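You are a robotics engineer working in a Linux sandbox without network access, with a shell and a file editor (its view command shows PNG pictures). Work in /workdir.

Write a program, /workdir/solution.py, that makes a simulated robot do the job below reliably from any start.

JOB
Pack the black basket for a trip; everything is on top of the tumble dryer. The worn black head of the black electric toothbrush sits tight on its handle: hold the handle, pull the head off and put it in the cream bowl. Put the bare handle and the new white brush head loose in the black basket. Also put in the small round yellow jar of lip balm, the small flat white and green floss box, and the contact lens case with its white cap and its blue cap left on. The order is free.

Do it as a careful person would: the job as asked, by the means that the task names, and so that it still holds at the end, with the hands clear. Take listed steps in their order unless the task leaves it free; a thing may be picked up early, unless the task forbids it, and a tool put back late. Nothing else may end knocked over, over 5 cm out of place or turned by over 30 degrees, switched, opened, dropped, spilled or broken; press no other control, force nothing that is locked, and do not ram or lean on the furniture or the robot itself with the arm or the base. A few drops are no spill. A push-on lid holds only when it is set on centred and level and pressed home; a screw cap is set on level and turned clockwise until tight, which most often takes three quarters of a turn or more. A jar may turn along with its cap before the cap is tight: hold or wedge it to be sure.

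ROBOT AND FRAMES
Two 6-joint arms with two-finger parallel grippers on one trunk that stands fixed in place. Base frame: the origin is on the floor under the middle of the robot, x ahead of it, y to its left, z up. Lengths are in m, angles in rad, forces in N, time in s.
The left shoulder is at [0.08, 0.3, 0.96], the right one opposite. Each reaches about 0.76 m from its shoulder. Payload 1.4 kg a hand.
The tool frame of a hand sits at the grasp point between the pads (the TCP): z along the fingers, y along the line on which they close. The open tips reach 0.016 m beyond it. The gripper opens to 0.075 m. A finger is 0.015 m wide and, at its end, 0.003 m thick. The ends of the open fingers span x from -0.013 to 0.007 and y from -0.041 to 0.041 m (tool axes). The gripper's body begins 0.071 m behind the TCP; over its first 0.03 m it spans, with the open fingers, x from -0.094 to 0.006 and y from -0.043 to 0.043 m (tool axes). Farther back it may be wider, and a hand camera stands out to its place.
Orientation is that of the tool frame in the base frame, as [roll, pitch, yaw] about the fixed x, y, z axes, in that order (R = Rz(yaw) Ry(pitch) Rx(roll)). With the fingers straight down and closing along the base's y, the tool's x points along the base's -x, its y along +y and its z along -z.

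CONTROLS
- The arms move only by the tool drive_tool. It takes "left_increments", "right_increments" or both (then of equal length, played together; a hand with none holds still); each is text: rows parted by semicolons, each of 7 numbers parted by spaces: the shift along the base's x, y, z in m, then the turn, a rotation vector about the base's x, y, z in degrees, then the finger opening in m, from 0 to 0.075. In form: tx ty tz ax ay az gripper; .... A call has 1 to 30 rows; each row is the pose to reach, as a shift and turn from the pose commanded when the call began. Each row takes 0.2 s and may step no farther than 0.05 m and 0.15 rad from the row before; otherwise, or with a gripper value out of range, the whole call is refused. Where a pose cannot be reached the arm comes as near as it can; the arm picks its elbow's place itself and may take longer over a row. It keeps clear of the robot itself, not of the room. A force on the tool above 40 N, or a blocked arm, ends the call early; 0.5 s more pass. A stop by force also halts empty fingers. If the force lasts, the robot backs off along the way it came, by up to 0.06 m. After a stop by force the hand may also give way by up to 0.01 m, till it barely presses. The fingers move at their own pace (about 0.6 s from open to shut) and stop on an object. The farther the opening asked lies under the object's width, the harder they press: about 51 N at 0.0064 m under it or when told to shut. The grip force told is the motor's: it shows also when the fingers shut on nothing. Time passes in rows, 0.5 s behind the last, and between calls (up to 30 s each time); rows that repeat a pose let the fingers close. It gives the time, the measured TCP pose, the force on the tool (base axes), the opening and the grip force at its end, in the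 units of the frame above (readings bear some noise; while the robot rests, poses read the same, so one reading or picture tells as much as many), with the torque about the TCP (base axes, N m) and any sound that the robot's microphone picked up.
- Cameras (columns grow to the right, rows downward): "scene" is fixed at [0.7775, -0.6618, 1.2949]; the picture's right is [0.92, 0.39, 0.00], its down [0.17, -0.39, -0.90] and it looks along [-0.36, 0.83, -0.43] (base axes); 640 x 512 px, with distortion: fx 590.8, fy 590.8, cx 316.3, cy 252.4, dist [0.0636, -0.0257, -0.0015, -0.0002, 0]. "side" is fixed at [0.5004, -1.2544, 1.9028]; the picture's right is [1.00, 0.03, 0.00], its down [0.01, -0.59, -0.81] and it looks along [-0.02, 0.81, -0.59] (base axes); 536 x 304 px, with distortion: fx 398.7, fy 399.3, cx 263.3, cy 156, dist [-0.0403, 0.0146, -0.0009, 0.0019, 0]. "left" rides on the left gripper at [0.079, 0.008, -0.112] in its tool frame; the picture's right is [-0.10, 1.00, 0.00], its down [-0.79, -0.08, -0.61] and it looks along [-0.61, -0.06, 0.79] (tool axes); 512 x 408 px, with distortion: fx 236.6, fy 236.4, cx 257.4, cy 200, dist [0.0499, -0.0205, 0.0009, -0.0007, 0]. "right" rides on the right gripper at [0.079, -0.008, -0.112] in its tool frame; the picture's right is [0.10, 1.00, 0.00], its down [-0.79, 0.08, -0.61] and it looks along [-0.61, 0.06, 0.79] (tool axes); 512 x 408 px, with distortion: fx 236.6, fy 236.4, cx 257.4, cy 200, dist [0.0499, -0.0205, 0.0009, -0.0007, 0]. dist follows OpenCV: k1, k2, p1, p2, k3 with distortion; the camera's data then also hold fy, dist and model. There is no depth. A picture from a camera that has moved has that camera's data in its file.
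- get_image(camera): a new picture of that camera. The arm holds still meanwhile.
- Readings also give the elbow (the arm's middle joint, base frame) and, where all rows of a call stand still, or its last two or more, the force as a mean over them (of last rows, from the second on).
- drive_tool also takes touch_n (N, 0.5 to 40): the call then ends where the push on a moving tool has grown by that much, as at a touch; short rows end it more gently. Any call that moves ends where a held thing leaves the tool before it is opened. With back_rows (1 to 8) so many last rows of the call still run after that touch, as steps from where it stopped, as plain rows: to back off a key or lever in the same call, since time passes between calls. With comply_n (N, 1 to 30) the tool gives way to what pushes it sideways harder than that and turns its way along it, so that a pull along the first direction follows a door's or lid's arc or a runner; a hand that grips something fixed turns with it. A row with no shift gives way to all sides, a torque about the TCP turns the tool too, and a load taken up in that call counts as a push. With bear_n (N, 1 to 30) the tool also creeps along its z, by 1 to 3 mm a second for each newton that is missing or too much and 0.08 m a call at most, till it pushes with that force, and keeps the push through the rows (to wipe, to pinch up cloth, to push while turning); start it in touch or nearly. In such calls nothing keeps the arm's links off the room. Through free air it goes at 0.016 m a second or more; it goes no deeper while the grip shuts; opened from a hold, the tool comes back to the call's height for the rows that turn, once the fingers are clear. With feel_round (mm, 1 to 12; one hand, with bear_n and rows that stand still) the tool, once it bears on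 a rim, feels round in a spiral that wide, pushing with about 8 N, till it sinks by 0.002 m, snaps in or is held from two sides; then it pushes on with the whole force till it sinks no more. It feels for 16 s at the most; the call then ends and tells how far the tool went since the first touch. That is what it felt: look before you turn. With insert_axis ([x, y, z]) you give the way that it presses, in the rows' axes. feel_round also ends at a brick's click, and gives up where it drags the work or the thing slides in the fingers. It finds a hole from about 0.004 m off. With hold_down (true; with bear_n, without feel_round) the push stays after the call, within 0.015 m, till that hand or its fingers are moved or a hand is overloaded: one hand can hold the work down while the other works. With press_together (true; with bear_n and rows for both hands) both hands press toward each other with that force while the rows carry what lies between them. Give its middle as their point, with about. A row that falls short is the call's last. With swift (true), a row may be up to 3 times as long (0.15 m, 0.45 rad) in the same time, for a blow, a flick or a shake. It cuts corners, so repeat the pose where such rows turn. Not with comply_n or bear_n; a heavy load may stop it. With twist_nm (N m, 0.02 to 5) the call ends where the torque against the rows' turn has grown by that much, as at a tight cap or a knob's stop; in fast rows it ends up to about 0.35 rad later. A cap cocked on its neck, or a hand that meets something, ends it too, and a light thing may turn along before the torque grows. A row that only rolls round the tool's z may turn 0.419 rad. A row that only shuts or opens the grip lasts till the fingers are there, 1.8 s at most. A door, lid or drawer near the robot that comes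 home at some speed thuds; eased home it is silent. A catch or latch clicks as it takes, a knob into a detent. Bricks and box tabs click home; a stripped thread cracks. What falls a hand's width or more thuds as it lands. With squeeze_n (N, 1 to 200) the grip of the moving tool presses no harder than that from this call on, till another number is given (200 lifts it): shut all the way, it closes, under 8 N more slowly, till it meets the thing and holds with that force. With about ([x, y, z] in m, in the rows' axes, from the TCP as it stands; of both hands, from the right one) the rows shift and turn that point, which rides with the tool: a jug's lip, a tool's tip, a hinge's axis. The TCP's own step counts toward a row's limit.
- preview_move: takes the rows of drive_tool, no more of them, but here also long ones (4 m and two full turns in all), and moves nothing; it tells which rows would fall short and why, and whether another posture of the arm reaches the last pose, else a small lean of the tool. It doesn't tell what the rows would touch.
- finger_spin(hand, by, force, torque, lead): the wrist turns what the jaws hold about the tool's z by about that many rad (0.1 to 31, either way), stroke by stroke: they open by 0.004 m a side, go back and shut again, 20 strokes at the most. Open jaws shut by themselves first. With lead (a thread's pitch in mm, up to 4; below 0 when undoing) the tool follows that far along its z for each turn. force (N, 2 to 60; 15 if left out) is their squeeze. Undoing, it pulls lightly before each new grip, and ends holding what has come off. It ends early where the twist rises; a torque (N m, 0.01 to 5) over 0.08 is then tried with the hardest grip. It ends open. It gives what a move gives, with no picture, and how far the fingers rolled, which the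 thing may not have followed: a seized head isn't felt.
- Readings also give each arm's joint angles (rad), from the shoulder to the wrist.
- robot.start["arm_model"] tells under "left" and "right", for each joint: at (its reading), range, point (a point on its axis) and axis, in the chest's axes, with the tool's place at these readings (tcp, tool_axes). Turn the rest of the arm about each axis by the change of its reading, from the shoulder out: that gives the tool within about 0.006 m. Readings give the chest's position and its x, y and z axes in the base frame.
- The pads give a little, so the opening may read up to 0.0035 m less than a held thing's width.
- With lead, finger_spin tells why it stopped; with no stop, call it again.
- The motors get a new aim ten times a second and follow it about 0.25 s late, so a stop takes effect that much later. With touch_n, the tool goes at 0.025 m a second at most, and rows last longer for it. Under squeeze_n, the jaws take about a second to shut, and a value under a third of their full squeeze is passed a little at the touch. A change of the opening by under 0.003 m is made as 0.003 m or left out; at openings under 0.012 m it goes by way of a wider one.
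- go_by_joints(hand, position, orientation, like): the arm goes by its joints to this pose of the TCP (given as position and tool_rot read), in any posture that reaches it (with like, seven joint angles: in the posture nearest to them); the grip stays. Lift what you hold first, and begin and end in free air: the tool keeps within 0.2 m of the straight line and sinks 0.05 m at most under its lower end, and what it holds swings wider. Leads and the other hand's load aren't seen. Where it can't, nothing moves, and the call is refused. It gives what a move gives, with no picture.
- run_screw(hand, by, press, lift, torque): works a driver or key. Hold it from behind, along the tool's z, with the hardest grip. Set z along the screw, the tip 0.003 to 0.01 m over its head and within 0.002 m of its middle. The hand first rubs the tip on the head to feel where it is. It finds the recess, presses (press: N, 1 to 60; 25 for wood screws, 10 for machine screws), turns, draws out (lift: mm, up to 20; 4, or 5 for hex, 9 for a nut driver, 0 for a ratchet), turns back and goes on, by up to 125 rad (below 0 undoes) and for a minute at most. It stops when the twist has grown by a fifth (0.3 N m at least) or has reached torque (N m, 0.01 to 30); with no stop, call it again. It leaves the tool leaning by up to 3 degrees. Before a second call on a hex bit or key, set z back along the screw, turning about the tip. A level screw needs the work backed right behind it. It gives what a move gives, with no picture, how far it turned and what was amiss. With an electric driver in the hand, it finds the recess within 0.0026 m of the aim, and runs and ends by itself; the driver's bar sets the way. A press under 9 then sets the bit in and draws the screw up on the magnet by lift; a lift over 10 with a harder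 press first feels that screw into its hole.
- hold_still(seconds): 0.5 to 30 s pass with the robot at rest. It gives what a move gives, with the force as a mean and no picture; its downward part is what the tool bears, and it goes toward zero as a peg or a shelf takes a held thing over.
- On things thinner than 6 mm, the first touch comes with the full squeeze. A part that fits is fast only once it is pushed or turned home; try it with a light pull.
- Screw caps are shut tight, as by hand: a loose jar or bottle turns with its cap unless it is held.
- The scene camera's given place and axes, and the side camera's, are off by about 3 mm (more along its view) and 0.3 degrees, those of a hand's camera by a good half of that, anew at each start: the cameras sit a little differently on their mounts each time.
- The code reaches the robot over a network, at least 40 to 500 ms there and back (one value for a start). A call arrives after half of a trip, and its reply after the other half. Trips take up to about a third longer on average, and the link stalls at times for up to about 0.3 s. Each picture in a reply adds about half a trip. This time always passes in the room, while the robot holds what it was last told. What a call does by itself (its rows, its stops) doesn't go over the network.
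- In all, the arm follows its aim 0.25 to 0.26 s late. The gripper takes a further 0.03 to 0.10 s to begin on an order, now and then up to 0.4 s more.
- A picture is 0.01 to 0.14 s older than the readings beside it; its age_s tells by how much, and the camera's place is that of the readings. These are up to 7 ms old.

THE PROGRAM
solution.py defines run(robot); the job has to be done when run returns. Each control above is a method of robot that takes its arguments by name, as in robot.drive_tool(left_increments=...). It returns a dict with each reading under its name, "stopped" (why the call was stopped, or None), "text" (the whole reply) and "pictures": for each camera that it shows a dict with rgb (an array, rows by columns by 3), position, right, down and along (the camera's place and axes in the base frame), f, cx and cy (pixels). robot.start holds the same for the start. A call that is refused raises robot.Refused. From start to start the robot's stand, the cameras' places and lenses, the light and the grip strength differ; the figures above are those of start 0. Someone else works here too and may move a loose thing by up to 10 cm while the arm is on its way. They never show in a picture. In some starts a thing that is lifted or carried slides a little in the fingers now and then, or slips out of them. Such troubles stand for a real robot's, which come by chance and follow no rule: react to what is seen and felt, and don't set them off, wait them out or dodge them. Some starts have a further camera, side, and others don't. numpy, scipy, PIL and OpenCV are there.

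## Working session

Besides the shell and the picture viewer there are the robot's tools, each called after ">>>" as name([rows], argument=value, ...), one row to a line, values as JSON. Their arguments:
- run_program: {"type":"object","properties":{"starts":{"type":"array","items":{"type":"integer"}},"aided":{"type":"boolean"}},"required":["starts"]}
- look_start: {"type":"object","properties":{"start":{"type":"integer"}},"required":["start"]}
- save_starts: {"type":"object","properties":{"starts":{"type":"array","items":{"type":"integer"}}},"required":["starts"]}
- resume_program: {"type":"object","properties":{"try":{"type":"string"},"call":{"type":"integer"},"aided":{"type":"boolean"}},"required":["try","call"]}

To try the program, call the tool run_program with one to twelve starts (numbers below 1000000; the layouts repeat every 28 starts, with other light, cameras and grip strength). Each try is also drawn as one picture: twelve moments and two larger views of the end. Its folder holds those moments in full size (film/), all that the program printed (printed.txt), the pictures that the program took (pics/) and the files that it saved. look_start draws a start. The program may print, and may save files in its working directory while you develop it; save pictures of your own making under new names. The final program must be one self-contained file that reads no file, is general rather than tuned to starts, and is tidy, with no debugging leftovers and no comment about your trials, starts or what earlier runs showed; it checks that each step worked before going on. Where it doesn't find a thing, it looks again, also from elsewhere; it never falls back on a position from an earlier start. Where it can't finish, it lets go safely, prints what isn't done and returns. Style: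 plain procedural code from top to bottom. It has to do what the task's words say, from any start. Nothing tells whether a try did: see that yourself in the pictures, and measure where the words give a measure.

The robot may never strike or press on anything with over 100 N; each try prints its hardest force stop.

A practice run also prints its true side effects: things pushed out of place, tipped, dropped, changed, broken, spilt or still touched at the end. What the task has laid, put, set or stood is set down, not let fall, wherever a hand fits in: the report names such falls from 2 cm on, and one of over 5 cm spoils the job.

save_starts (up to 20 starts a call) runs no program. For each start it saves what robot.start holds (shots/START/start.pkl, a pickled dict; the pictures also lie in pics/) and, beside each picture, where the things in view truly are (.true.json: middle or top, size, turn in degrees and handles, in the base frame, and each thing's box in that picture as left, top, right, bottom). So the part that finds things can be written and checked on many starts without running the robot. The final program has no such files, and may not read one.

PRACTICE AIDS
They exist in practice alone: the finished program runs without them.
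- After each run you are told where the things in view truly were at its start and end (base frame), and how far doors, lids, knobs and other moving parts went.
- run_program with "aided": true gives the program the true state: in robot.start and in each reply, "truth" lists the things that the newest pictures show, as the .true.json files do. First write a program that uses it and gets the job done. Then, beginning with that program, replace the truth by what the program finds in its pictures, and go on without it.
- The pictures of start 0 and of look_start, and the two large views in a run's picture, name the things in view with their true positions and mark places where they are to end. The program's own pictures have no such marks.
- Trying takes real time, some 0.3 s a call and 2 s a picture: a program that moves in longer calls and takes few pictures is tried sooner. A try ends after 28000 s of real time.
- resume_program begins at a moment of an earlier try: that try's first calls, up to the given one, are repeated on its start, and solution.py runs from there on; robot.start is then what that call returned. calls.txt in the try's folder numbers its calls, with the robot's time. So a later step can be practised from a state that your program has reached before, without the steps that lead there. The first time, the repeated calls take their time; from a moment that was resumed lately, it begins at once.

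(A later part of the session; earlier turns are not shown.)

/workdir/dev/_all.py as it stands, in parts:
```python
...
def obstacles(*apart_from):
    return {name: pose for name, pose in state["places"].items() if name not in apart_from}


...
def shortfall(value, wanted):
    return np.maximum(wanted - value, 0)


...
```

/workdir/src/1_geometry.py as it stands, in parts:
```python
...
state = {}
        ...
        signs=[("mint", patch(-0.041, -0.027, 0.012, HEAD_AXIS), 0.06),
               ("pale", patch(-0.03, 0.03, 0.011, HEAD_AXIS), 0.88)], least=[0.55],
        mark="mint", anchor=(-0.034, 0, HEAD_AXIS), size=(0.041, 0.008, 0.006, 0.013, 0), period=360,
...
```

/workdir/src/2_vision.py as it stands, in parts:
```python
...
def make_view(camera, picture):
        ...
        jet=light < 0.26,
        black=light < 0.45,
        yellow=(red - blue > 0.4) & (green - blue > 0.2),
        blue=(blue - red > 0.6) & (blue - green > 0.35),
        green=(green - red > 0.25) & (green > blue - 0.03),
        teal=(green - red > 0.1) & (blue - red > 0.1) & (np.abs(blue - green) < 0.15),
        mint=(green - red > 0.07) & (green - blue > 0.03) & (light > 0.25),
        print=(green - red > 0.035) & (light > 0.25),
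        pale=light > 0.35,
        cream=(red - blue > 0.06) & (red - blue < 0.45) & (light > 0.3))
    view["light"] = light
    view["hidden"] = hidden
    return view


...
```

```bash
cd /workdir && cat src/4_plans.py src/5_task.py
```

```text
# ---------------------------------------------------------------- planning

def middle_of(name):
    return np.array([THINGS[name].get("middle", 0), 0, THINGS[name]["size"][3] / 2])


def finger_tips(gap):
    return np.array(combinations([-0.008, 0.007], [-gap / 2, gap / 2], [0.016])).T


def open_for(width):
    return min(width + 0.026, FULL_OPEN)


def grasp_on(name, grip, yaw, pitch, roll):
    """Tool poses, in a resting thing's frame, that have the finger tips on the top at both sides of it."""
    axes = pointing(grip[1] * DEG + yaw, pitch, roll)
    height = -(axes[..., 2, :3] @ finger_tips(open_for(grip[3])).T).min(-1)
    middle = middle_of(name)[2]
    return shift(grip[0], 0, middle) @ axes @ shift(0, 0, (height - middle) / axes[..., 2, 2])


def hover_over(grasp):
    return grasp @ shift(0, 0, -0.055)


def grasp_merit(hand, name, grasps, width, things):
    """How well grasps, and the ways to them, suit the arm and keep clear of other things."""
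    poses = np.array([grasps, grasps @ shift(0, 0, -0.028), hover_over(grasps)])
    room = inverse(hand, poses[::2])[1].min(0)
    free = np.zeros(len(grasps))
    usable = room > min(-0.05, np.median(room))
    free[usable] = clearance(poses[:, usable], hand_points(open_for(width)), things).min(0)
    return -(0.1 * shortfall(room, 0.15) + shortfall(room, 0.02) + shortfall(free, 0.02) + 8 * shortfall(free, 0.004))


def plan_grasp(hand, name):
    """The merit, the tool's pose in the thing's frame and the width of the best grasp on it."""
    place, options = state["places"][name], []
    for grip in THINGS[name]["grips"]:

        def merit(yaw, pitch, roll):
            grasps = place @ grasp_on(name, grip, yaw, pitch, roll)
            return (grasp_merit(hand, name, grasps, grip[3], obstacles(name)) - 0.3 * grip[3]
                    - 0.05 * (pitch - grip[4] * DEG) ** 2 - 0.06 * np.abs(roll))

        values, value = best_of(merit, np.array([-grip[2], -30, -15]) * DEG, np.array([grip[2], 40, 15]) * DEG, 60, 5)
        options.append((value, grasp_on(name, grip, *values), grip[3]))
    return max(options, key=lambda option: option[0])


def way_into(hand, vessel, poses, lean, back):
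    """The poses from over a vessel's rim down to these; the hand leans out more, and stands back, at the top."""
    rim = top() + THINGS[vessel]["size"][3]
    points = np.concatenate([finger_tips(finger_gap(hand)), load_points(hand)])
    rise = shortfall(lowest(leaned_out(hand, poses, lean), points) + top(), rim + 0.018)
    way = bearing(hand, poses)
    return np.array([shift(-share * back * np.cos(way), -share * back * np.sin(way), share * rise)
                     @ leaned_out(hand, poses, share * lean) for share in (1, 0.7, 0.45, 0.2, 0)])


def plan_placing(hand, vessel):
    """The merit and the poses, in the vessel's frame, of the way that sets the hand's load down best in it."""
    name, grip = state["held"][hand]
    place = state["places"][vessel]
    length, width, _, _, taper = THINGS[vessel]["size"]
    load, fingers = load_points(hand), hand_points(release_gap(hand))
    slack = 0.008 if vessel == "bowl" else 0.002
    centre = moved(grip, middle_of(name)[None])[0]
    packed = {other: place @ pose for other, pose in state["packed"].items() if pose is not None and VESSEL[other] == vessel}
    aim = np.array(SPOT.get(name, (0, 0)))

    def ways(x, y, height, yaw, pitch, roll, lean, back):
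        axes = pointing(bearing(hand, place) + yaw, pitch, roll) @ shift(*-centre)
        poses = shift(*(place @ shift(x, y, 0))[..., :3, 3].T) @ axes
        poses = shift(0, 0, FLOOR + height - lowest(poses, load)) @ poses
        return way_into(hand, vessel, poses, lean, back)

    def merit(*values):
        poses = ways(*values)
        room = inverse(hand, poses[::2])[1].min(0)
        rest = poses[-1] @ grip
        fall = moved(poses[-1], centre[None])[:, 0, 2] - top() - FLOOR - middle_of(name)[2]
        tilt = np.arccos(np.clip(rest[:, 2, 2], -1, 1)) if name in UPRIGHT else np.abs(np.arcsin(rest[:, 2, 0]))
        cost = (fall + 2 * shortfall(0.014, fall) + 0.02 * tilt + 0.3 * shortfall(0.45, tilt)
                + 0.04 * shortfall(room, 0.15) + shortfall(room, 0.03)
                + 0.4 * np.linalg.norm(np.transpose(values[:2]) - aim, axis=1) + 0.005 * values[6]
                + 8 * shortfall(clearance(poses[-1], np.concatenate([load, fingers[::6]]), {vessel: place}), 0.004 - slack))
        hopeful = cost < np.percentile(cost, 40)
        poses = poses[:, hopeful]
        free = np.minimum(clearance(poses, fingers, obstacles()), clearance(poses, load, obstacles()) + slack).min(0)
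        free = np.minimum(free, lowest(poses[-1], fingers) - FLOOR + 0.008)
        loose = clearance(poses[-2:], np.concatenate([load, fingers]), packed).min(0)
        cost[hopeful] += (3 * shortfall(free, 0.008) + 8 * shortfall(free, 0.004)
                          + shortfall(loose, 0.004) + 4 * shortfall(loose, 0))
        return np.where(hopeful, -cost, -1 - cost)

    reach = np.array([length, width]) - taper - WALL - THINGS[name]["size"][1]
    low = np.r_[-reach, 0.002, np.array([-115, -10, -35, 0]) * DEG, 0]
    high = np.r_[reach, 0.045, np.array([115, 45, 35, 25]) * DEG, 0.035]
    values, value = best_of(merit, low, high, 750, 10)
    log("plan", name, hand, "merit", value, values[:3], (values[3:7] / DEG).round(), values[7])  #D
    return value, inv(place) @ ways(*values[:, None])[:, 0]


def plan_sharing(holder, taker):
    """Where the holder lays the toothbrush so that the taker reaches its handle, and that grasp."""
    grip = state["held"][holder][1]
    things = obstacles()
    near, far = state["known top"]
    holder_points = moved(inv(grip), hand_points(finger_gap(holder)))
    option = THINGS["handle"]["grips"][0]
    ends = np.array([(-0.1, 0, 0), (0.076, 0, 0)])

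    def merit(x, y, yaw, pitch, roll):
        places = on_top(x, y, yaw)
        grasps = grasp_on("handle", option, 0.0, pitch, roll)
        holds = np.array([places, places @ shift(-PULL / 2), places @ shift(-PULL), shift(0, 0, 0.05) @ places]) @ inv(grip)
        outside = shortfall(over_top(moved(places, ends)), 0.025).max(1)
        cost = (outside + 0.2 * shortfall(inverse(holder, holds)[1].min(0), 0.15)
                + shortfall(clearance(places, thing_points("toothbrush"), things), 0.02)
                + 0.2 * (pitch - option[4] * DEG) ** 2 + 0.06 * np.abs(roll)
                - grasp_merit(taker, "handle", places @ grasps, option[3], things))
        hopeful = cost < np.percentile(cost, 30)
        gaps = np.min([clearance(holds[:3, hopeful], hand_points(finger_gap(holder)), things).min(0),
                       apart(grasps[hopeful], hand_points(open_for(option[3])), holder_points) - 0.003], 0)
        cost[hopeful] += shortfall(gaps, 0.02) + 8 * shortfall(gaps, 0.008)
        return np.where(hopeful, -cost, -1 - cost)

    values, value = best_of(merit, np.r_[near, -np.pi, 15 * DEG, -12 * DEG], np.r_[far, 0, 35 * DEG, 12 * DEG], 750, 10)
    log("share merit", value, values[:2], (values[2:] / DEG).round())  #D
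    return on_top(*values[:3]), grasp_on("handle", option, 0.0, *values[3:])


PULL = 0.18


def release_gap(hand):
    return max(finger_gap(hand) + 0.008, 0.018)


VESSEL = {"floss": "basket", "lip balm": "basket", "lens case": "basket", "new head": "basket",
          "worn head": "bowl", "handle": "basket"}
UPRIGHT = ("floss", "lip balm", "lens case")
SPOT = {"lip balm": (0.058, 0.015), "floss": (-0.04, 0), "lens case": (0.01, 0), "new head": (-0.02, 0.022),
        "handle": (0, -0.012)}
FLOOR = 0.003


# ---------------------------------------------------------------- looking about

# x, y, z, yaw and pitch of the left hand; the right hand takes their mirror images.
VIEWPOINTS = [(0.33, 0.27, 1.04, -15, 33), (0.42, 0.22, 1.01, -45, 28), (0.44, 0.24, 1.0, 0, 35),
              (0.35, 0.12, 1.04, -10, 18), (0.36, 0.30, 1.0, 5, 10), (0.5, 0.16, 1.0, -20, 38),
              (0.3, 0.1, 1.02, -30, 5)]
PARKING = (0.33, 0.36, 1.02, 0, 15)


def mirrored(hand, x, y, z, yaw, pitch):
    side = 1 if hand == "left" else -1
    return shift(x, side * y, z) @ pointing(side * yaw * DEG, pitch * DEG)


def park(hand):
    """Takes an empty hand out of the other one's way."""
    goal = mirrored(hand, *PARKING)
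    if hand not in state["taken_at"] and np.linalg.norm(difference(tool_pose(hand), goal)[:3]) > 0.04:
        travel(hand, goal)


def look(hand, sought=None):
    """Takes a picture and brings the places of the things in it up to date."""
    view = make_view(hand, state["robot"].get_image(camera=hand)["pictures"][hand])
    if sight_basket(view):
        view["seen"].append("basket")
    for name in state["resting"]:
        known = state["places"].get(name)
        share = 0 if known is None else in_sight(view, name, known)
        pose = spot(view, name, known) if share > 0.3 else None
        if pose is None and (known is None or name == sought or share > 0.9):
            pose = spot(view, name)
        if pose is not None:
            state["places"][name] = pose
            view["seen"].append(name)
    log("look", hand, errors(view))  #D
    return view


def search(name, hands):
    """Looks for a thing from one viewpoint after the other; tells whether it showed on the top."""
    for hand in hands:
        park(other_hand(hand))
        for viewpoint in VIEWPOINTS:
            travel(hand, mirrored(hand, *viewpoint))
            view = look(hand, name)
            if name in view["seen"]:
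                return True
            if name in VESSEL and VESSEL[name] in view["seen"] and name in state["dropped"] and name in TELLING and shows_inside(view, name, VESSEL[name]):
                return False
    return False


TELLING = ("floss", "lip balm", "lens case", "worn head")


def survey():
    """Finds the things on the top, and with the basket the errors of both arms."""
    play({hand: between(state["commanded"][hand], shift(0, 0, 0.1) @ state["commanded"][hand], ROW_STEP)
          for hand in HANDS})
    for hand in HANDS:
        for viewpoint in VIEWPOINTS[:3]:
            travel(hand, mirrored(hand, *viewpoint))
            look(hand)
    for name in ["basket"] + state["resting"]:
        if name not in state["places"] and name != "mug":
            search(name, HANDS)
    points = np.concatenate([moved(pose, thing_points(name))[:, :2] for name, pose in state["places"].items()])
    state["known top"] = points.min(0), points.max(0)


# ---------------------------------------------------------------- taking and setting down

def holds(hand):
    """Whether the hand still has its load; a lost one counts as lying somewhere on the top."""
    if hand in state["held"] and finger_gap(hand) < 0.6 * state["widths"][hand]:
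        name, grip = state["held"].pop(hand)
        del state["taken_at"][hand]
        state["resting"].append(name)
        state["dropped"][name] = tool_pose(hand) @ grip
        log("LOST", name, tool_pose(hand))  #D
    return hand in state["held"]


def grip_on(hand, name, grasp, width, squeeze):
    """Shuts the fingers on a resting thing; tells whether they have it."""
    height = lowest(tool_pose(hand), finger_tips(open_for(width)))
    set_gap(hand, 0, squeeze_n=squeeze)
    log("gap", finger_gap(hand), state["reading"][hand + "_finger_force"])  #D
    if abs(finger_gap(hand) - width) > 0.007:
        return False
    grip = inv(shift(0, 0, -height) @ tool_pose(hand)) @ state["places"].pop(name)
    grip[1, 3] -= moved(grip, np.array([[grasp[0, 3], 0, middle_of(name)[2]]]))[0, 1]
    state["held"][hand], state["widths"][hand], state["taken_at"][hand] = (name, grip), finger_gap(hand), tool_pose(hand)
    state["resting"].remove(name)
    return True


def reach_down(hand, goal):
    """From over a grasp, brings the finger tips down to the top; tells whether they got there."""
    arrived = approach(hand, [goal @ shift(0, 0, -0.03), goal @ shift(0, 0, -0.012), shift(0, 0, -0.004) @ goal])
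    height = lowest(tool_pose(hand), finger_tips(finger_gap(hand)))
    log("down", arrived, height, "miss", difference(tool_pose(hand), goal)[:3], state["reading"][hand + "_contact_force"], "press", pressing(hand))  #D
    nudge(hand, np.r_[0, 0, pressing(hand) + 0.002, 0, 0, 0])
    return height < 0.007


def choose_hand(name):
    return max(HANDS, key=lambda hand: plan_grasp(hand, name)[0])


def pick(hand, name, squeeze):
    """Takes a thing from the top; tells whether the hand has it."""
    park(other_hand(hand))
    for _ in range(3):
        merit, grasp, width = plan_grasp(hand, name)
        place = state["places"][name]
        log("grasp", name, merit, place @ grasp)  #D
        state["gaps"][hand] = open_for(width)
        travel(hand, hover_over(place @ grasp))
        if name not in look(hand, name)["seen"]:
            del state["places"][name]
            return False
        if not THINGS[name]["period"]:
            state["places"][name] = on_top(*state["places"][name][:2, 3], heading(place))
        goal = state["places"][name] @ grasp
        if np.abs(difference(place @ grasp, goal) / np.repeat([0.012, 0.2], 3)).max() > 1:
            continue
        if reach_down(hand, goal):
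            look(hand)  #D
            if grip_on(hand, name, grasp, width, squeeze):
                return True
        set_gap(hand, open_for(width))
        follow(hand, [hover_over(goal)])
    return False


def release(hand):
    set_gap(hand, release_gap(hand))
    del state["taken_at"][hand]
    return state["held"].pop(hand)


def put_away(hand):
    """Sets the hand's load down in its vessel; tells whether it lies there."""
    name = state["held"][hand][0]
    vessel = VESSEL[name]
    for _ in range(4):
        merit, way = plan_placing(hand, vessel)
        place = state["places"][vessel]
        travel(hand, place @ way[0])
        if not holds(hand):
            return False
        if vessel not in look(hand, vessel)["seen"]:
            log("NOVESSEL")  #D
        if not THINGS[vessel]["period"]:
            state["places"][vessel] = on_top(*state["places"][vessel][:2, 3], heading(place))
        if np.abs(difference(place, state["places"][vessel]) / np.repeat([0.015, 0.15], 3)).max() > 1:
            continue
        path = state["places"][vessel] @ way
        arrived = approach(hand, list(path) + [path[-1]])
        log("placed", arrived, inv(state["places"][vessel]) @ tool_pose(hand), "miss", difference(tool_pose(hand), path[-1])[:3], state["reading"][hand + "_contact_force"], pressing(hand))  #D
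        look(hand)  #D
        low = lowest(tool_pose(hand), load_points(hand)) < 0.045 if hand in state["held"] else False
        if holds(hand) and low:
            nudge(hand, np.r_[0, 0, max(pressing(hand) - 0.004, 0), 0, 0, 0])
            rest = inv(state["places"][vessel]) @ tool_pose(hand) @ release(hand)[1]
            centre = moved(rest, middle_of(name)[None])[0]
            state["packed"][name] = shift(*centre[:2], FLOOR) @ turn("z", heading(rest)) @ shift(-middle_of(name)[0])
        approach(hand, [pose for pose in path[::-1] if pose[2, 3] > tool_pose(hand)[2, 3] + 0.005])
        if not holds(hand):
            view = look(hand)
            log("inside", shows_inside(view, name, vessel))  #D
            return name in state["packed"]
    return False


def pack(name):
    """Brings a thing into its vessel, also after it has slipped or been moved."""
    for _ in range(5):
        hand = next((hand for hand in HANDS if holds(hand) and state["held"][hand][0] == name), None)
        if hand is None:
            if name not in state["places"] and not search(name, sorted(HANDS, key=lambda hand: hand != state["last hand"])):
                return
            hand = state["last hand"] = choose_hand(name)
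            if not pick(hand, name, 200 if name == "handle" else 20):
                continue
        if put_away(hand):
            return


def lay_out_brush():
    """The left hand takes the toothbrush by its head and lays it where the right hand reaches the handle."""
    if "toothbrush" not in state["places"] and not search("toothbrush", HANDS):
        return None
    if not pick("left", "toothbrush", 200):
        return None
    place, grasp = plan_sharing("left", "right")
    hold = place @ inv(state["held"]["left"][1])
    travel("left", shift(0, 0, 0.02) @ hold)
    look("left")  #D
    if holds("left"):
        approach("left", [shift(0, 0, 0.008) @ hold, hold, hold])
    return grasp if holds("left") else None


def take_apart():
    """The right hand holds the handle and the left hand pulls the head off; tells whether it came off."""
    grasp = lay_out_brush()
    if grasp is None:
        return False
    brush_grip = state["held"]["left"][1]
    place = tool_pose("left") @ brush_grip
    state["places"]["handle"] = on_top(*place[:2, 3], heading(place))
    state["held"]["left"] = ("worn head", brush_grip @ shift(HEAD_ON_HANDLE, 0, HANDLE_AXIS - HEAD_AXIS))
    state["resting"].append("handle")
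    state["gaps"]["right"] = open_for(0.027)
    travel("right", hover_over(state["places"]["handle"] @ grasp))
    look("right")
    place = state["places"]["handle"]
    if not (reach_down("right", place @ grasp) and grip_on("right", "handle", grasp, 0.027, 200)):
        return False
    play({hand: between(state["commanded"][hand], shift(0, 0, 0.015) @ state["commanded"][hand], 0.008) for hand in HANDS})
    start = [tool_pose(hand) for hand in HANDS]
    spacing = np.linalg.norm(difference(*start)[:3])
    for _ in range(9):
        nudge("left", np.r_[-0.02 * place[:3, 0], 0, 0, 0], 0.005)
        log("pull", *[(inv(place)[:3, :3] @ difference(first, tool_pose(hand)).reshape(2, 3).T).T.ravel() for first, hand in zip(start, HANDS)], *[finger_gap(hand) for hand in HANDS], "pop" in state["reading"]["text"])  #D
        if np.linalg.norm(difference(*map(tool_pose, HANDS))[:3]) > spacing + 0.045:
            break
    look("right")  #D
    if holds("right"):
        approach("right", [state["taken_at"]["right"]] * 2)
        set_gap("right", 0.033)
        look("right")  #D
        set_gap("right", 0)
    return True


def run(robot):
    begin(robot)
    state.update({"dropped": {}, "last hand": "left"})
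    survey()
    for name in ("floss", "lip balm", "lens case", "new head"):
        pack(name)
    for _ in range(3):
        if take_apart():
            pack("worn head")
            pack("handle")
            break
    for hand in HANDS:
        park(hand)
    log("packed", list(state["packed"]))  #D
```

```bash
cd /workdir && cat dev/harness.py dev/build.py dev/t3.py dev/t5.py dev/calls.py dev/pics.py dev/lib.py; ls runs/008_start0; cat runs/008_start0/log.txt | cut -c1-260 | tail -70
```

```text
# ---- development harness
import pickle as _pk, time as _tm, traceback as _tb
_LOG = []
_OUT = []
def _fmt(v):
    if isinstance(v, (float, np.floating)): return f"{v:.4g}" if abs(v) > 1 else f"{v:.4f}"
    if isinstance(v, np.ndarray):
        if v.shape == (4, 4):
            R = v[:3, :3]
            return f"<{v[0,3]:.3f},{v[1,3]:.3f},{v[2,3]:.3f}|{np.degrees(np.arctan2(-R[0,1],R[1,1])):.0f},{np.degrees(np.arctan2(-R[2,0],-R[2,2])):.0f},{np.degrees(np.arcsin(R[2,1])):.0f}>" if R[2,2] < 0.3 else f"({v[0,3]:.3f},{v[1,3]:.3f},{v[2,3]:.3f}|{np.degrees(heading(v)):.0f},t{np.degrees(np.arccos(min(R[2,2],1))):.0f})"
        return np.array2string(v.round(4), separator=',', suppress_small=True, max_line_width=300).replace(' ', '')
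    return str(v)
def log(*a):
    _OUT.append(f"[{len(_LOG)} t{state['reading'].get('time',0):.0f}] " + " ".join(map(_fmt, a)))
class _Wrap:
    def __init__(s, r): s.r = r; s.start = r.start; s.Refused = r.Refused; s.truth = r.start.get('truth')
    def __getattr__(s, n):
        f = getattr(s.r, n)
        def g(**k):
            o = f(**k)
            snap = {key: _pk.loads(_pk.dumps(state[key])) for key in state if key not in ('robot', 'trace', 'views')}
            _LOG.append((n, k, o, snap))
            if o.get('stopped'): log('STOP', o['stopped'][11:75])
            if 'truth' in o: s.truth = o['truth']
            return o
        return g
def truth(name):
    return next((t for t in state['robot'].truth or [] if t['name'] == name and 'centre' in t), None)
_run = run
def run(robot):
    t0 = _tm.process_time()
    try:
        _run(_Wrap(robot))
    except Exception:
        print(_tb.format_exc()[-900:]); _OUT.append(_tb.format_exc())
    _OUT.append(f"cpu {_tm.process_time()-t0:.0f}")
    open('log.txt', 'w').write("\n".join(_OUT) + "\n")
    _pk.dump((robot.start, _LOG), open('log.pkl', 'wb'))
_NAMES = {'basket': ('black brush basket', 0), 'bowl': ('lather bowl', 0), 'mug': ('tooth mug', 0), 'lip balm': ('lip balm jar', 0), 'floss': ('sealed floss box', 90), 'toothbrush': ('electric toothbrush', 90), 'handle': ('electric toothbrush', 90), 'new head': ('new brush head', 180), 'worn head': ('worn brush head', 90), 'lens case': ('contact lens case', 0)}
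def errors(view):
    o = ''
    for n in view['seen']:
        t = truth(_NAMES[n][0]); P = state['places'][n]
        o += f" |{n[:5]}"
        if t: o += f" {(P[0,3]-t['centre'][0])*1e3:.0f},{(P[1,3]-t['centre'][1])*1e3:.0f}" + (f",{(np.degrees(heading(P))-t['yaw']-_NAMES[n][1]+180)%360-180:.0f}" if THINGS[n]['period'] else '')
    for h, (n, g) in state['held'].items():
        t = truth(_NAMES[n][0]); P = tool_pose(h) @ g @ shift(0, 0, middle_of(n)[2])
        if t: o += f" ||held {n[:5]} {(P[0,3]-t['centre'][0])*1e3:.0f},{(P[1,3]-t['centre'][1])*1e3:.0f},{(P[2,3]-t['centre'][2])*1e3:.0f} y{(np.degrees(heading(P))-t['yaw']-_NAMES[n][1]+180)%360-180:.0f} t{np.degrees(np.arccos(min(P[2,2],1))):.0f}/{t['tilt']} foot{t['foot_top_z'][0]}"
    return o
import glob,sys
files=sorted(glob.glob('/workdir/src/[0-9]_*.py'))
src=''.join(open(f).read() for f in files)
mode=sys.argv[1] if len(sys.argv)>1 else 'dev'
if mode=='final':
    src=''.join(l for l in src.splitlines(True) if not l.rstrip().endswith('#D')).rstrip()+'\n'
else:
    if mode!='dev': src+=open(mode).read()
    src+=open('/workdir/dev/harness.py').read()
compile(src,'solution.py','exec')
open('/workdir/solution.py','w').write(src)
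print(len(src.splitlines()),'lines')
from t2 import *
for k in range(3):
    setup(k);P=S.state['places']
    pts=np.concatenate([S.moved(p,S.thing_points(n))[:,:2] for n,p in P.items()]);S.state['known top']=pts.min(0),pts.max(0)
    for n in ('floss','lip balm','lens case','new head'):P.pop(n)
    m,g,w=S.plan_grasp('left','toothbrush');G=P.pop('toothbrush')@g
    print(k,'grasp %.3f'%m,'yaw %.0f pitch %.0f roll %.0f'%(np.arctan2(-G[0,1],G[1,1])/DEG,np.arctan2(-G[2,0],-G[2,2])/DEG,np.arcsin(G[2,1])/DEG),S.state['known top'])
    S.state['held']['left']=('toothbrush',S.inv(g));S.state['reading']=dict(S.state['reading'],left_finger_gap=.01,right_finger_gap=.026)
    t0=time.time();pl,gr=S.plan_sharing('left','right');print('%.1fs'%(time.time()-t0),S.inverse('right',pl@gr),S.inverse('left',pl@g),'apart',S.apart(gr[None],S.hand_points(.053),S.moved(g,S.hand_points(.01))))
    S.state['held']={'right':('handle',S.inv(gr))}
    m,way=S.plan_placing('right','basket');report('right','basket',way)
from data import *
import collections
names=sys.argv[1].split(',') if sys.argv[1]!='all' else ['mug','bowl','lip balm','floss','lens case','toothbrush','new head']
stat=collections.defaultdict(list);bad=[]
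for tag,v,P,ok in frames(sys.argv[2:]):
    v['seen']=['basket'];keep=dict(S.state['places'])
    for n in ['mug','bowl','lip balm','floss','lens case','toothbrush','new head']:
        if n in S.state['packed'] or n in [a for a,_ in S.state['held'].values()] or (n=='toothbrush' and n not in S.state.get('resting',[n])): continue
        if n not in names:
            if n in P and visible(v,n,P[n])>.6: S.state['places'][n]=P[n];v['seen'].append(n)
            continue
        S.state['trace']=[];t0=time.time();E=S.spot(v,n);dt=time.time()-t0
        vis=visible(v,n,P[n]) if n in P else 0
        if E is not None: S.state['places'][n]=E;v['seen'].append(n)
        dist=np.linalg.norm(P[n][:3,3]-v['camera'][:3,3]) if n in P else 9
        if E is None:
            if vis>.75 and dist<.42:
                tr=max(S.state['trace'],key=lambda t:t[-1]) if S.state['trace'] else None
                stat[n].append(('miss',));print(tag,n,'MISS vis %.2f d %.2f'%(vis,dist),*([np.round(x,2) for x in tr[2:]] if tr else []));bad.append((tag,v,n,P[n],S.on_top(*tr[1]) if tr else False))
            continue
        tr=min(S.state['trace'],key=lambda t:np.abs(S.on_top(*t[1])-E).max())
        if n not in P:
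            if n!='mug': stat[n].append(('false',));print(tag,n,'FALSE',E[:2,3].round(3),*[np.round(x,2) for x in tr[2:]]);bad.append((tag,v,n,E,E))
            continue
        D=S.inv(P[n])@E;e=np.r_[D[:2,3]*1e3,S.heading(D)/S.DEG*(S.THINGS[n]['period']>0)]
        if np.abs(e/[14,14,12]).max()>1 and dist<.42 or np.abs(e/[40,40,25]).max()>1: stat[n].append(('wrong',));print(tag,n,'WRONG',e.round(0),'vis %.2f d %.2f'%(vis,dist),*[np.round(x,2) for x in tr[2:]]);bad.append((tag,v,n,E,E))
        else: stat[n].append(('ok',e,dt,dist))
    S.state['places']=keep
for n,l in stat.items():
    e=np.array([x[1] for x in l if x[0]=='ok' and x[3]<.3]);print(n,dict(collections.Counter(x[0] for x in l)),*(('mean',e.mean(0).round(1),'sd',e.std(0).round(1)) if len(e) else ()),'t %.2f'%np.mean([x[2] for x in l if x[0]=='ok']))
ims=[]
for tag,v,n,P,E in bad[:24]:
    im=crop(v,n,P,draw=E);cv2.putText(im,tag+n[:4],(2,12),0,.4,(0,0,255),1);ims.append(im)
if ims: mont(ims,8,'/workdir/dev/v.png')
from lib import *
run,a,b=sys.argv[1],int(sys.argv[2]),int(sys.argv[3])
st,L=pickle.load(open(glob.glob(f'/workdir/runs/{run}*/log.pkl')[0],'rb'))
np.set_printoptions(suppress=True,linewidth=200,precision=1)
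for i in range(a-1,min(b,len(L))):
    n,k,o,sn=L[i]
    if n!='drive_tool': print(i+1,n);continue
    for h in S.HANDS:
        if h+'_increments' not in k: continue
        rows=[np.array(r.split(),float) for r in k[h+'_increments'].split(';')]
        S.state.update(sn);p0=S.read_pose(h);S.state['reading']=o;p1=S.read_pose(h)
        c=L[i+1][3]['commanded'][h] if i+1<len(L) else p1
        print(i+1,h[0],f"t{o['time']}",len(rows),'ask',rows[-1][:3]*1e3,'went',S.difference(p0,p1)[:3]*1e3,'lag',S.difference(p1,c)*np.repeat([1e3,57.3],3),'F',o[h+'_contact_force'],'g',o[h+'_finger_gap'],o[h+'_finger_force'],'q3',o[h+'_joint angles'][3],{x:k[x] for x in k if 'incr' not in x} or '',(o['stopped'] or '')[8:30])
from lib import *
run=sys.argv[1];cols=3;scale=float(sys.argv[2])
st,L=pickle.load(open(glob.glob(f'/workdir/runs/{run}*/log.pkl')[0],'rb'))
ims=[]
for i in (map(int,sys.argv[3:]) if len(sys.argv)>3 else [i+1 for i,l in enumerate(L) if l[0]=='get_image']):
    n,k,o,sn=L[i-1];im=(255*(o['pictures'][k['camera']]['rgb']/255.)**.65).astype(np.uint8)
    cv2.putText(im,f"{i}{k['camera'][0]}",(5,395),0,0.9,(255,255,0),2);ims.append(im)
mont(ims,int(3/scale+.01),'/workdir/dev/v.png',scale)
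import glob,types,pickle,numpy as np,cv2,sys,time
src=''.join(open(f).read() for f in sorted(glob.glob('/workdir/src/[0-9]_*.py')))
open('/workdir/dev/_all.py','w').write(src)
sys.path.insert(0,'/workdir/dev')
import _all as S
from mont import mont
def truth_poses(truth):
    t={x['name']:x for x in truth};o={}
    def put(n,k,dy):
        if k in t and 'centre' in t[k]: o[n]=(t[k]['centre'][0],t[k]['centre'][1],np.radians(t[k]['yaw']+dy),t[k]['centre'][2])
    put('basket','black brush basket',0);put('bowl','lather bowl',0);put('mug','tooth mug',0);put('lip balm','lip balm jar',0);put('floss','sealed floss box',90);put('toothbrush','electric toothbrush',90);put('new head','new brush head',180);put('worn head','worn brush head',90)
    if 'white lens case cap' in t and 'blue lens case cap' in t:
        a,b=np.array(t['white lens case cap']['centre']),np.array(t['blue lens case cap']['centre']);o['lens case']=(*(a+b)[:2]/2,np.arctan2(*(b-a)[1::-1]),(a+b)[2]/2)
    return o
def show(view,poses,k=1.5,g=.7,col=(255,0,0)):
    im=cv2.resize((255*(view['lens']['rgb']/255.)**g).astype(np.uint8),None,fx=k,fy=k,interpolation=cv2.INTER_CUBIC)
    for n,T in poses:
        rel=S.inv(view['camera'])@T;p,_,_=S.outline(view,n,rel,3)
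        for u in (S.pixels(view,S.moved(rel,p))+.5)*k: cv2.circle(im,(int(u[0]),int(u[1])),1,col,-1)
    return im
calls.txt
film
film.png
log.pkl
log.txt
pics
printed.txt
solution.py
[66 t111] look right  |baske 5,-9,-1 |bowl 17,-3
[66 t111] grasp lens case -0.0119 <0.497,-0.152,0.867|1,23,3>
[66 t111] travel right 19 margin 0.0016 top 0.9887
[68 t117] look right  |baske 5,-9,-1 |lens  5,-10,-2
[71 t122] down 0.0005 miss [-0.0012,0.0005,-0.0006] [-5.5, -1.6, 3.8] lag [0.0039,-0.0015,-0.0067]
[73 t123] look right  |baske 5,-9,-1 |lens  7,-10,-1
[74 t127] gap 0.0288 20.1
[75 t128] plan lens case right merit -0.0236 [0.0136,0.001,0.0096] [53.,27.,-9.,5.] 0.0211
[75 t128] travel right 19 margin 0.0009 top 0.9857
[77 t134] look right  |baske 5,-9,-1 |bowl 17,-2 ||held lens  4,-5,-1 y-2 t18/18 foot0.961
[83 t142] placed True <0.012,-0.000,0.041|84,27,-10> miss [-0.0015,-0.0013,-0.0007] [-6.1, -3.4, 0.3]
[84 t142] look right  |baske 5,-9,-1 ||held lens  4,-6,-2 y-3 t13/13 foot0.863
[90 t151] look right  |baske 5,-10,-1
[90 t151] grasp new head -0.0843 <0.449,0.122,0.867|6,36,1>
[90 t151] travel right 21 margin 0.0030 top 0.9866
[92 t157] look right  |baske 5,-9,-1 |bowl 35,-9 |tooth 15,-9,-2
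[92 t157] travel right 22 margin 0.0030 top 1.04
[94 t163] look right  |baske 5,-9,-1 |mug |bowl 12,-13 |tooth 11,-11,-3 |new h 13,-11,-14
[94 t163] grasp new head -0.0029 <0.570,-0.239,0.863|-14,19,-0>
[94 t163] travel right 14 margin 0.0100 top 1.042
[96 t168] look right  |baske 5,-9,-1 |new h 6,-9,-14
[99 t172] down 0.0001 miss [0.0013,-0.0006,-0.0001] [-2.1, 0.7, 4.4] lag [0.0003,-0.0007,-0.0119]
[101 t173] look right  |new h 10,-13,-14
[102 t176] gap 0.0090 26.5
[103 t178] plan new head right merit -0.0302 [-0.0187,0.0201,0.0159] [-26.,18.,11.,11.] 0.0194
[103 t178] travel right 16 margin 0.0067 top 0.9889
[105 t183] look right  |baske 5,-9,-1 |mug 6,-14 |bowl 16,-3 |tooth 11,-5,-2 ||held new h 15,-4,-0 y-63 t18/82 foot0.951
[110 t191] placed True <-0.039,0.015,0.044|5,18,11> miss [0.0013,0.0004,-0.] [-4.8, -3.8, -0.8]
[111 t191] look right  |baske 5,-9,-1 |mug 4,-15 |bowl 10,-9 |tooth 9,-6,-3 ||held new h 14,-5,-4 y-88 t12/89 foot0.868
[117 t199] look right  |baske 5,-9,-1 |mug 8,-18 |bowl 18,-7 |tooth 13,-7,-3
[117 t199] travel right 15 margin 0.0100 top 1.04
[118 t203] grasp toothbrush -0.0032 <0.469,0.117,0.863|-3,37,-0>
[118 t203] travel left 13 margin 0.0030 top 1.04
[120 t207] look left  |baske 5,-9,-1 |bowl 18,-7 |tooth 10,-9,-1
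[123 t211] down 0.0009 miss [0.0018,0.0005,-0.001] [-7.7, 2.5, 3.2] lag [0.006,0.0011,-0.0068]
[125 t212] look left  |baske 5,-9,-1 |bowl 18,-4 |tooth 13,-6,-1
[126 t215] gap 0.0112 50.9
[128 t216] look left  |baske 5,-9,-1 |bowl 20,-6 ||held tooth 12,-10,-5 y-1 t2/87 foot0.878
[128 t216] share merit -0.0355 [0.4062,0.0954] [-91.,23.,-7.]
[128 t216] travel left 31 margin 0.0030 top 1.031
[131 t226] look left  |baske 5,-9,-1 ||held tooth 4,-14,-5 y-1 t1/87 foot0.874
[134 t230] travel right 20 margin 0.0002 top 1.041
[136 t235] look right  |baske 5,-9,-1 |bowl 9,-9 |handl 5,-7,-1 ||held worn  6,-14,-4 y-1 t1/89 foot0.856
[139 t240] down 0.0018 miss [-0.0008,-0.0006,-0.0019] [-0.6, -1.7, 4.4] lag [-0.0009,0.0008,-0.0127]
[141 t241] look right  |baske 5,-9,-1 |handl 5,-8,0 ||held worn  6,-14,-3 y-1 t1/89 foot0.856
[142 t243] gap 0.0270 50.8
[144 t245] look right  |baske 4,-9,-1 ||held worn  5,-14,-3 y-1 t2/90 foot0.862 ||held handl 7,-9,-3 y0 t1/90 foot0.858
[145 t247] pull [-0.0123,-0.0016,0.003,-0.0034,-0.0098,-0.008] [-0.0094,0.0001,0.0021,0.0092,0.0304,-0.001] [-5.5, -5.8, -2.4] [-3.7, -2.6, -3.2] chest axes: [[1.0, 0.0, 0.0], [0.0, 1.0, 0.0], [0.0, 0.0, 1.
[146 t248] pull [-0.0249,-0.003,0.0084,-0.0027,-0.0414,-0.0088] [-0.0206,0.0005,0.0054,0.0243,0.0668,0.0122] [-5.9, -6.7, -1.0] [-4.0, -1.1, -2.9] chest axes: [[1.0, 0.0, 0.0], [0.0, 1.0, 0.0], [0.0, 0.0, 1.
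[147 t250] pull [-0.037,-0.0035,0.0119,-0.0086,-0.0771,-0.0076] [-0.03,0.0009,0.0085,0.0379,0.0984,0.0264] [-5.0, -9.1, -1.0] [-4.1, 1.3, -3.4] chest axes: [[1.0, 0.0, 0.0], [0.0, 1.0, 0.0], [0.0, 0.0, 1.
[148 t252] pull [-0.0489,-0.0029,0.0147,-0.0137,-0.1069,-0.0118] [-0.0403,0.0012,0.0125,0.0478,0.1338,0.0342] [-4.8, -11.8, 0.1] [-4.0, 2.2, -4.3] chest axes: [[1.0, 0.0, 0.0], [0.0, 1.0, 0.0], [0.0, 0.0, 1.
[149 t254] pull [-0.0608,-0.0049,0.018,-0.0194,-0.1379,-0.0074] [-0.0507,0.0003,0.0167,0.0575,0.1677,0.0481] [-4.3, -13.8, 1.1] [-4.7, 3.4, -4.0] chest axes: [[1.0, 0.0, 0.0], [0.0, 1.0, 0.0], [0.0, 0.0, 1.
[150 t256] pull [-0.1189,-0.0016,0.0078,-0.0041,-0.0098,0.0081] [-0.0042,0.0012,0.0047,0.0028,0.016,-0.0087] [-3.4, -0.7, 0.0] [1.4, 0.5, -0.6] heard: pop
[151 t256] look left  |baske 5,-9,-1 |mug ||held worn  7,-15,-10 y-2 t2/79 foot0.869 ||held handl 8,-8,-2 y2 t1/99 foot0.851
[152 t256] look right  |baske 4,-10,-1 ||held worn  7,-16,-10 y-2 t2/79 foot0.869 ||held handl 8,-8,-2 y2 t1/99 foot0.851
[152 t256] plan worn head left merit -0.0786 [0.0015,-0.016,0.0161] [92.,17.,-35.,2.] 0.0041
[152 t256] travel left 36 margin 0.0030 top 0.9414
[155 t267] look left  |bowl 9,-9 ||held worn  13,-7,-10 y-11 t40/63 foot0.908 ||held handl 7,-9,-2 y2 t1/99 foot0.85
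[161 t275] placed True <0.005,-0.000,0.037|83,17,-35> miss [-0.0013,0.0003,0.0017] [4.0, -0.6, 0.5]
[162 t275] look left  ||held worn  12,-7,-10 y-10 t39/63 foot0.866 ||held handl 8,-9,-2 y2 t1/99 foot0.85
[168 t281] look left  |bowl 9,-8 ||held handl 8,-9,-2 y2 t1/99 foot0.85
[168 t281] travel left 27 margin 0.0006 top 1.083
[170 t290] plan handle right merit -0.0546 [-0.002,0.0031,0.0141] [-37.,26.,6.,9.] 0.0063
[170 t290] travel right 24 margin 0.0030 top 1.005
[172 t297] look right  |baske 5,-9,-1 |mug 14,-24 |bowl 19,-7 ||held handl 5,-12,-2 y-1 t19/91 foot0.953
[173 t298] placed False <-0.021,-0.001,0.141|-6,33,12> miss [0.0069,0.0038,-0.0936] [-1.8, 0.0, -4.9]
[174 t298] look right  |baske 5,-9,-1 |mug 13,-23 |bowl 16,-12 ||held handl 6,-11,-2 y-2 t21/90 foot0.963
[180 t307] look right  |baske 5,-9,-1 |mug 8,-20 |bowl 14,-13
[180 t307] travel right 16 margin 0.0100 top 1.04
cpu 22
```

View /workdir/start0/pics/000_scene.png

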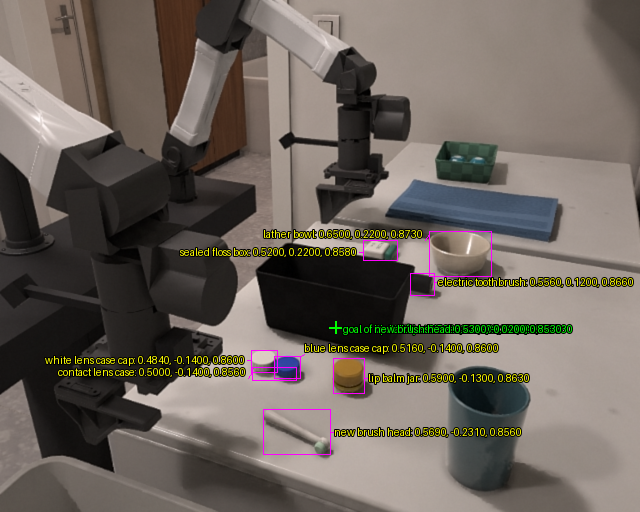

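```bash
cd /workdir && python - <<'E'
import re
p='src/4_plans.py';s=open(p).read()
s=s.replace("""    grip = state["held"][holder][1]
    things = obstacles()
""","""    grip = state["held"][holder][1]
    origin = (state["taken_at"][holder] @ grip)[:2, 3]
    things = obstacles()
""")
s=s.replace("""        cost = (outside + 0.2 * shortfall(inverse""","""        cost = (outside + 0.3 * shortfall(0.15, np.hypot(x - origin[0], y - origin[1]))
                + 0.2 * shortfall(inverse""")
open(p,'w').write(s)
p='dev/t3.py';s=open(p).read()
s=s.replace("S.state['held']['left']=","S.state['taken_at']['left']=G;S.state['held']['left']=")
open(p,'w').write(s)
E
cat dev/t2.py | head -30; cd dev; python t3.py
```

```text
from lib import *
np.set_printoptions(suppress=True,linewidth=160,precision=3)
S.log=lambda *a:print(*[np.round(x,3) if isinstance(x,(float,np.ndarray)) else x for x in a])
DEG=S.DEG
def setup(k):
    st=pickle.load(open(f'/workdir/shots/{k}/start.pkl','rb'))
    S.begin(types.SimpleNamespace(start=st))
    bx,by=[(.53,-.02),(.48,.08),(.48,.03)][k]
    P=lambda x,y,a=0:S.on_top(bx+x,by+y,a*DEG)
    S.state['places'].update({'basket':P(0,0),'bowl':P(.12,.24),'mug':P(.22,-.18),'lip balm':P(.06,-.11),'lens case':P(-.03,-.12),'floss':P(-.01,.24),'new head':P(.039,-.211,168),'toothbrush':P(.026,.14)})
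def report(h,v,way):
    n,g=S.state['held'][h];P=S.state['places'][v]@way
    rest=way[-1]@g;c=S.moved(rest,S.middle_of(n)[None])[0]
    print('   rest',c,'yaw %.0f tilt %.0f'%(S.heading(rest)/DEG,np.arccos(rest[2,2])/DEG),'room',S.inverse(h,P)[1][[0,-1]],'free',S.clearance(P,S.hand_points(S.release_gap(h)),S.obstacles()).min().round(4),S.clearance(P,S.load_points(h),S.obstacles()).min().round(4))
    return S.shift(c[0],c[1],S.FLOOR)@S.turn('z',S.heading(rest))@S.shift(-S.middle_of(n)[0])
if __name__=='__main__':
  for k in range(3):
    setup(k)
    for n,h in (('floss','left'),('lip balm','right'),('lens case','right'),('new head','right')):
        t0=time.time();m,g,w=S.plan_grasp(h,n);t1=time.time()
        G=S.state['places'].pop(n)@g
        print(k,n,'grasp %.3f'%m,'yaw %.0f pitch %.0f roll %.0f'%(np.arctan2(-G[0,1],G[1,1])/DEG,np.arctan2(-G[2,0],-G[2,2])/DEG,np.arcsin(G[2,1])/DEG),w,S.inverse(h,G)[1].round(2),'%.1fs'%(t1-t0))
        S.state['held'][h]=(n,S.inv(g));S.state['reading']=dict(S.state['reading'],**{h+'_finger_gap':w-.001})
        m,way=S.plan_placing(h,'basket');S.state['packed'][n]=report(h,'basket',way);del S.state['held'][h]
        print('   %.1fs'%(time.time()-t1))
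0 grasp -0.003 yaw -0 pitch 37 roll -0 (array([ 0.398, -0.246]), array([0.786, 0.268]))
share merit -0.032 [0.45  0.125] [-75.  28. -11.]
1.2s (array([ 0.775,  0.967,  0.866,  0.892,  1.237, -1.037]), np.float64(0.15245918911093392)) (array([ 0.045,  0.327,  1.941,  0.65 ,  0.963, -1.192]), np.float64(0.8071603955595623)) apart [0.033]
plan handle right merit -0.035 [ 0.001 -0.007  0.012] [-33.  28.  -6.  18.] 0.006
   rest [ 0.001 -0.007  0.03 ] yaw 178 tilt 6 room [0.462 0.154] free 0.0035 0.007
1 grasp -0.003 yaw -0 pitch 37 roll -0 (array([ 0.348, -0.146]), array([0.736, 0.368]))
share merit -0.084 [ 0.409 -0.068] [-54.  21.  -1.]
1.2s (array([ 0.514,  0.627,  1.428,  1.114,  1.203, -1.699]), np.float64(0.3002859583810343)) (array([ 0.754,  0.246,  2.107,  0.154,  1.462, -0.147]), np.float64(0.887574789581627)) apart [0.02]
plan handle right merit -0.055 [-0.005  0.007  0.003] [-43.  27.   8.  21.] 0.002
   rest [-0.005  0.007  0.029] yaw 178 tilt 11 room [0.566 0.156] free 0.0022 0.0029
2 grasp -0.003 yaw -0 pitch 37 roll -0 (array([ 0.348, -0.196]), array([0.736, 0.318]))
share merit -0.042 [0.449 0.044] [-90.  26.   0.]
1.3s (array([ 0.657,  0.851,  1.066,  0.938,  1.221, -0.86 ]), np.float64(0.32951599979638313)) (array([ 0.232,  0.52 ,  1.654,  0.798,  0.948, -1.288]), np.float64(0.6774199330892208)) apart [0.026]
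plan handle right merit -0.042 [-0.002 -0.003  0.006] [-40.  24.  -2.  23.] 0.001
   rest [-0.002 -0.003  0.025] yaw 178 tilt 3 room [0.599 0.158] free 0.0025 0.0049
```

```bash
cd /workdir/dev && cat data.py && python t5.py "new head" 004 008 2>&1 | tail -40
```

```text
from lib import *
S.log=lambda *a:0
def frames(runs):
    """yields (tag, view, truth poses in the estimate's gauge) with state set up"""
    for run in runs:
      for f in sorted(glob.glob(f'/workdir/runs/{run}*/log.pkl')):
        st,L=pickle.load(open(f,'rb'));tag=f.split('/')[-2].replace('_start','s')
        if 'truth' not in st: continue
        S.begin(types.SimpleNamespace(start=st));T={};old=len(L[0])==3
        for i,l in enumerate(L):
            if old:
                if i not in (2,3,4,5,6,7,8,9,10,11,12,13): continue
                h,o,r=l;S.state['reading']=r
            else:
                n,k,o,sn=l
                if n!='get_image' or k['camera'] not in S.HANDS: continue
                h=k['camera'];S.state.update(sn)
            v=S.make_view(h,o['pictures'][h]);ok=S.sight_basket(v)
            if 'basket' not in S.state['places']: continue
            now=truth_poses(o['truth'])
            for t in o['truth']:
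                if t['name']=='contact lens case' and 'lens case' not in now: now['lens case']=(*t['centre'][:2],np.radians(t['yaw']),t['centre'][2])
            T.update(now)
            if 'basket' not in T: continue
            G=S.state['places']['basket']@S.inv(S.on_top(*T['basket'][:3]))
            held=[n for n,_ in S.state['held'].values()]
            if 'worn head' in held or 'handle' in held or 'worn head' in S.state['packed']: held.append('toothbrush')
            P={n:G@S.on_top(*t[:3]) for n,t in now.items() if n not in held and n not in S.state['packed'] and n not in('worn head',)}
            if 'new head' in P: P['new head']=P['new head']@S.turn('z',-13*S.DEG)
            yield f"{tag}:{i+1}{h[0]}",v,P,ok
def crop(v,n,P,size=190,draw=False):
    c=S.pixels(v,S.moved(S.inv(v['camera'])@P,S.thing_points(n)));m=c.mean(0);r=max(np.abs(c-m).max()*1.25,18)
    k=size/(2*r);M=np.array([[k,0,size/2-k*m[0]],[0,k,size/2-k*m[1]]])
    im=cv2.warpAffine(v['lens']['rgb'],M,(size,size),flags=cv2.INTER_CUBIC)
    if draw is not False:
        rel=S.inv(v['camera'])@draw;p,_,_=S.outline(v,n,rel,2)
        for u in S.pixels(v,S.moved(rel,p))@M[:,:2].T+M[:,2]: cv2.circle(im,(int(u[0]+.5),int(u[1]+.5)),0,(255,0,0),-1)
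    return im
def visible(v,n,P):
    rel=S.inv(v['camera'])@P;p,_,_=S.outline(v,n,rel,2)
    if len(p)<5: return 0
    return np.mean(S.sample((~S.out_of_sight(v,n)).astype(np.float32),S.pixels(v,S.moved(rel,p)))>.5)
if __name__=='__main__':
    n=sys.argv[1];ims=[]
    for tag,v,P,ok in frames(sys.argv[2:]):
        if n in P and visible(v,n,P[n])>.6:
            im=crop(v,n,P[n],draw=P[n]);cv2.putText(im,tag,(2,12),0,.4,(0,0,255),1);ims.append(im)
    print(len(ims));mont(ims[:32],8,'/workdir/dev/v.png')
004s5:12r new head MISS vis 0.95 d 0.23 [0.97] [0.81] [ 0.   -0.01  0.  ] 0.91
004s6:7l new head WRONG [ 136. -422.  100.] vis 0.00 d 0.56 [0.63] [1.] [0.15 0.05 0.  ] 0.73
004s6:12r new head MISS vis 1.00 d 0.23 [0.92] [1.] [ 0.14 -0.05  0.  ] 0.97
008s0:68r new head WRONG [-5. 32. 28.] vis 1.00 d 0.27 [0.6] [1.] [0.14 0.12 0.  ] 0.72
008s0:101r new head MISS vis 1.00 d 0.16 [0.86] [1.] [ 0.14 -0.05  0.  ] 0.91
new head {'ok': 24, 'miss': 3, 'wrong': 2} mean [-1.6 -0.8  0.9] sd [3.5 1.2 0.6] t 0.08
```

View /workdir/dev/v.png

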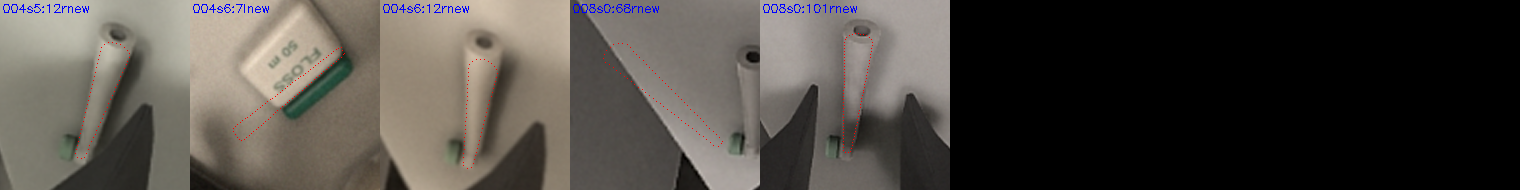

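```bash
cd /workdir && sed -i 's/("pale", patch(-0.03, 0.03, 0.011, HEAD_AXIS), 0.88)\], least=\[0.55\]/("pale", patch(-0.03, 0.025, 0.011, HEAD_AXIS), 0.8)], least=[0.68]/' src/1_geometry.py && sed -i 's/pale=light > 0.35/pale=light > 0.3/' src/2_vision.py && cd dev && python t5.py "new head" 004 008 2>&1 | tail -40
```

```text
new head {'ok': 28} mean [-2.6 -0.8  0.7] sd [3.4 1.2 0.7] t 0.08
```

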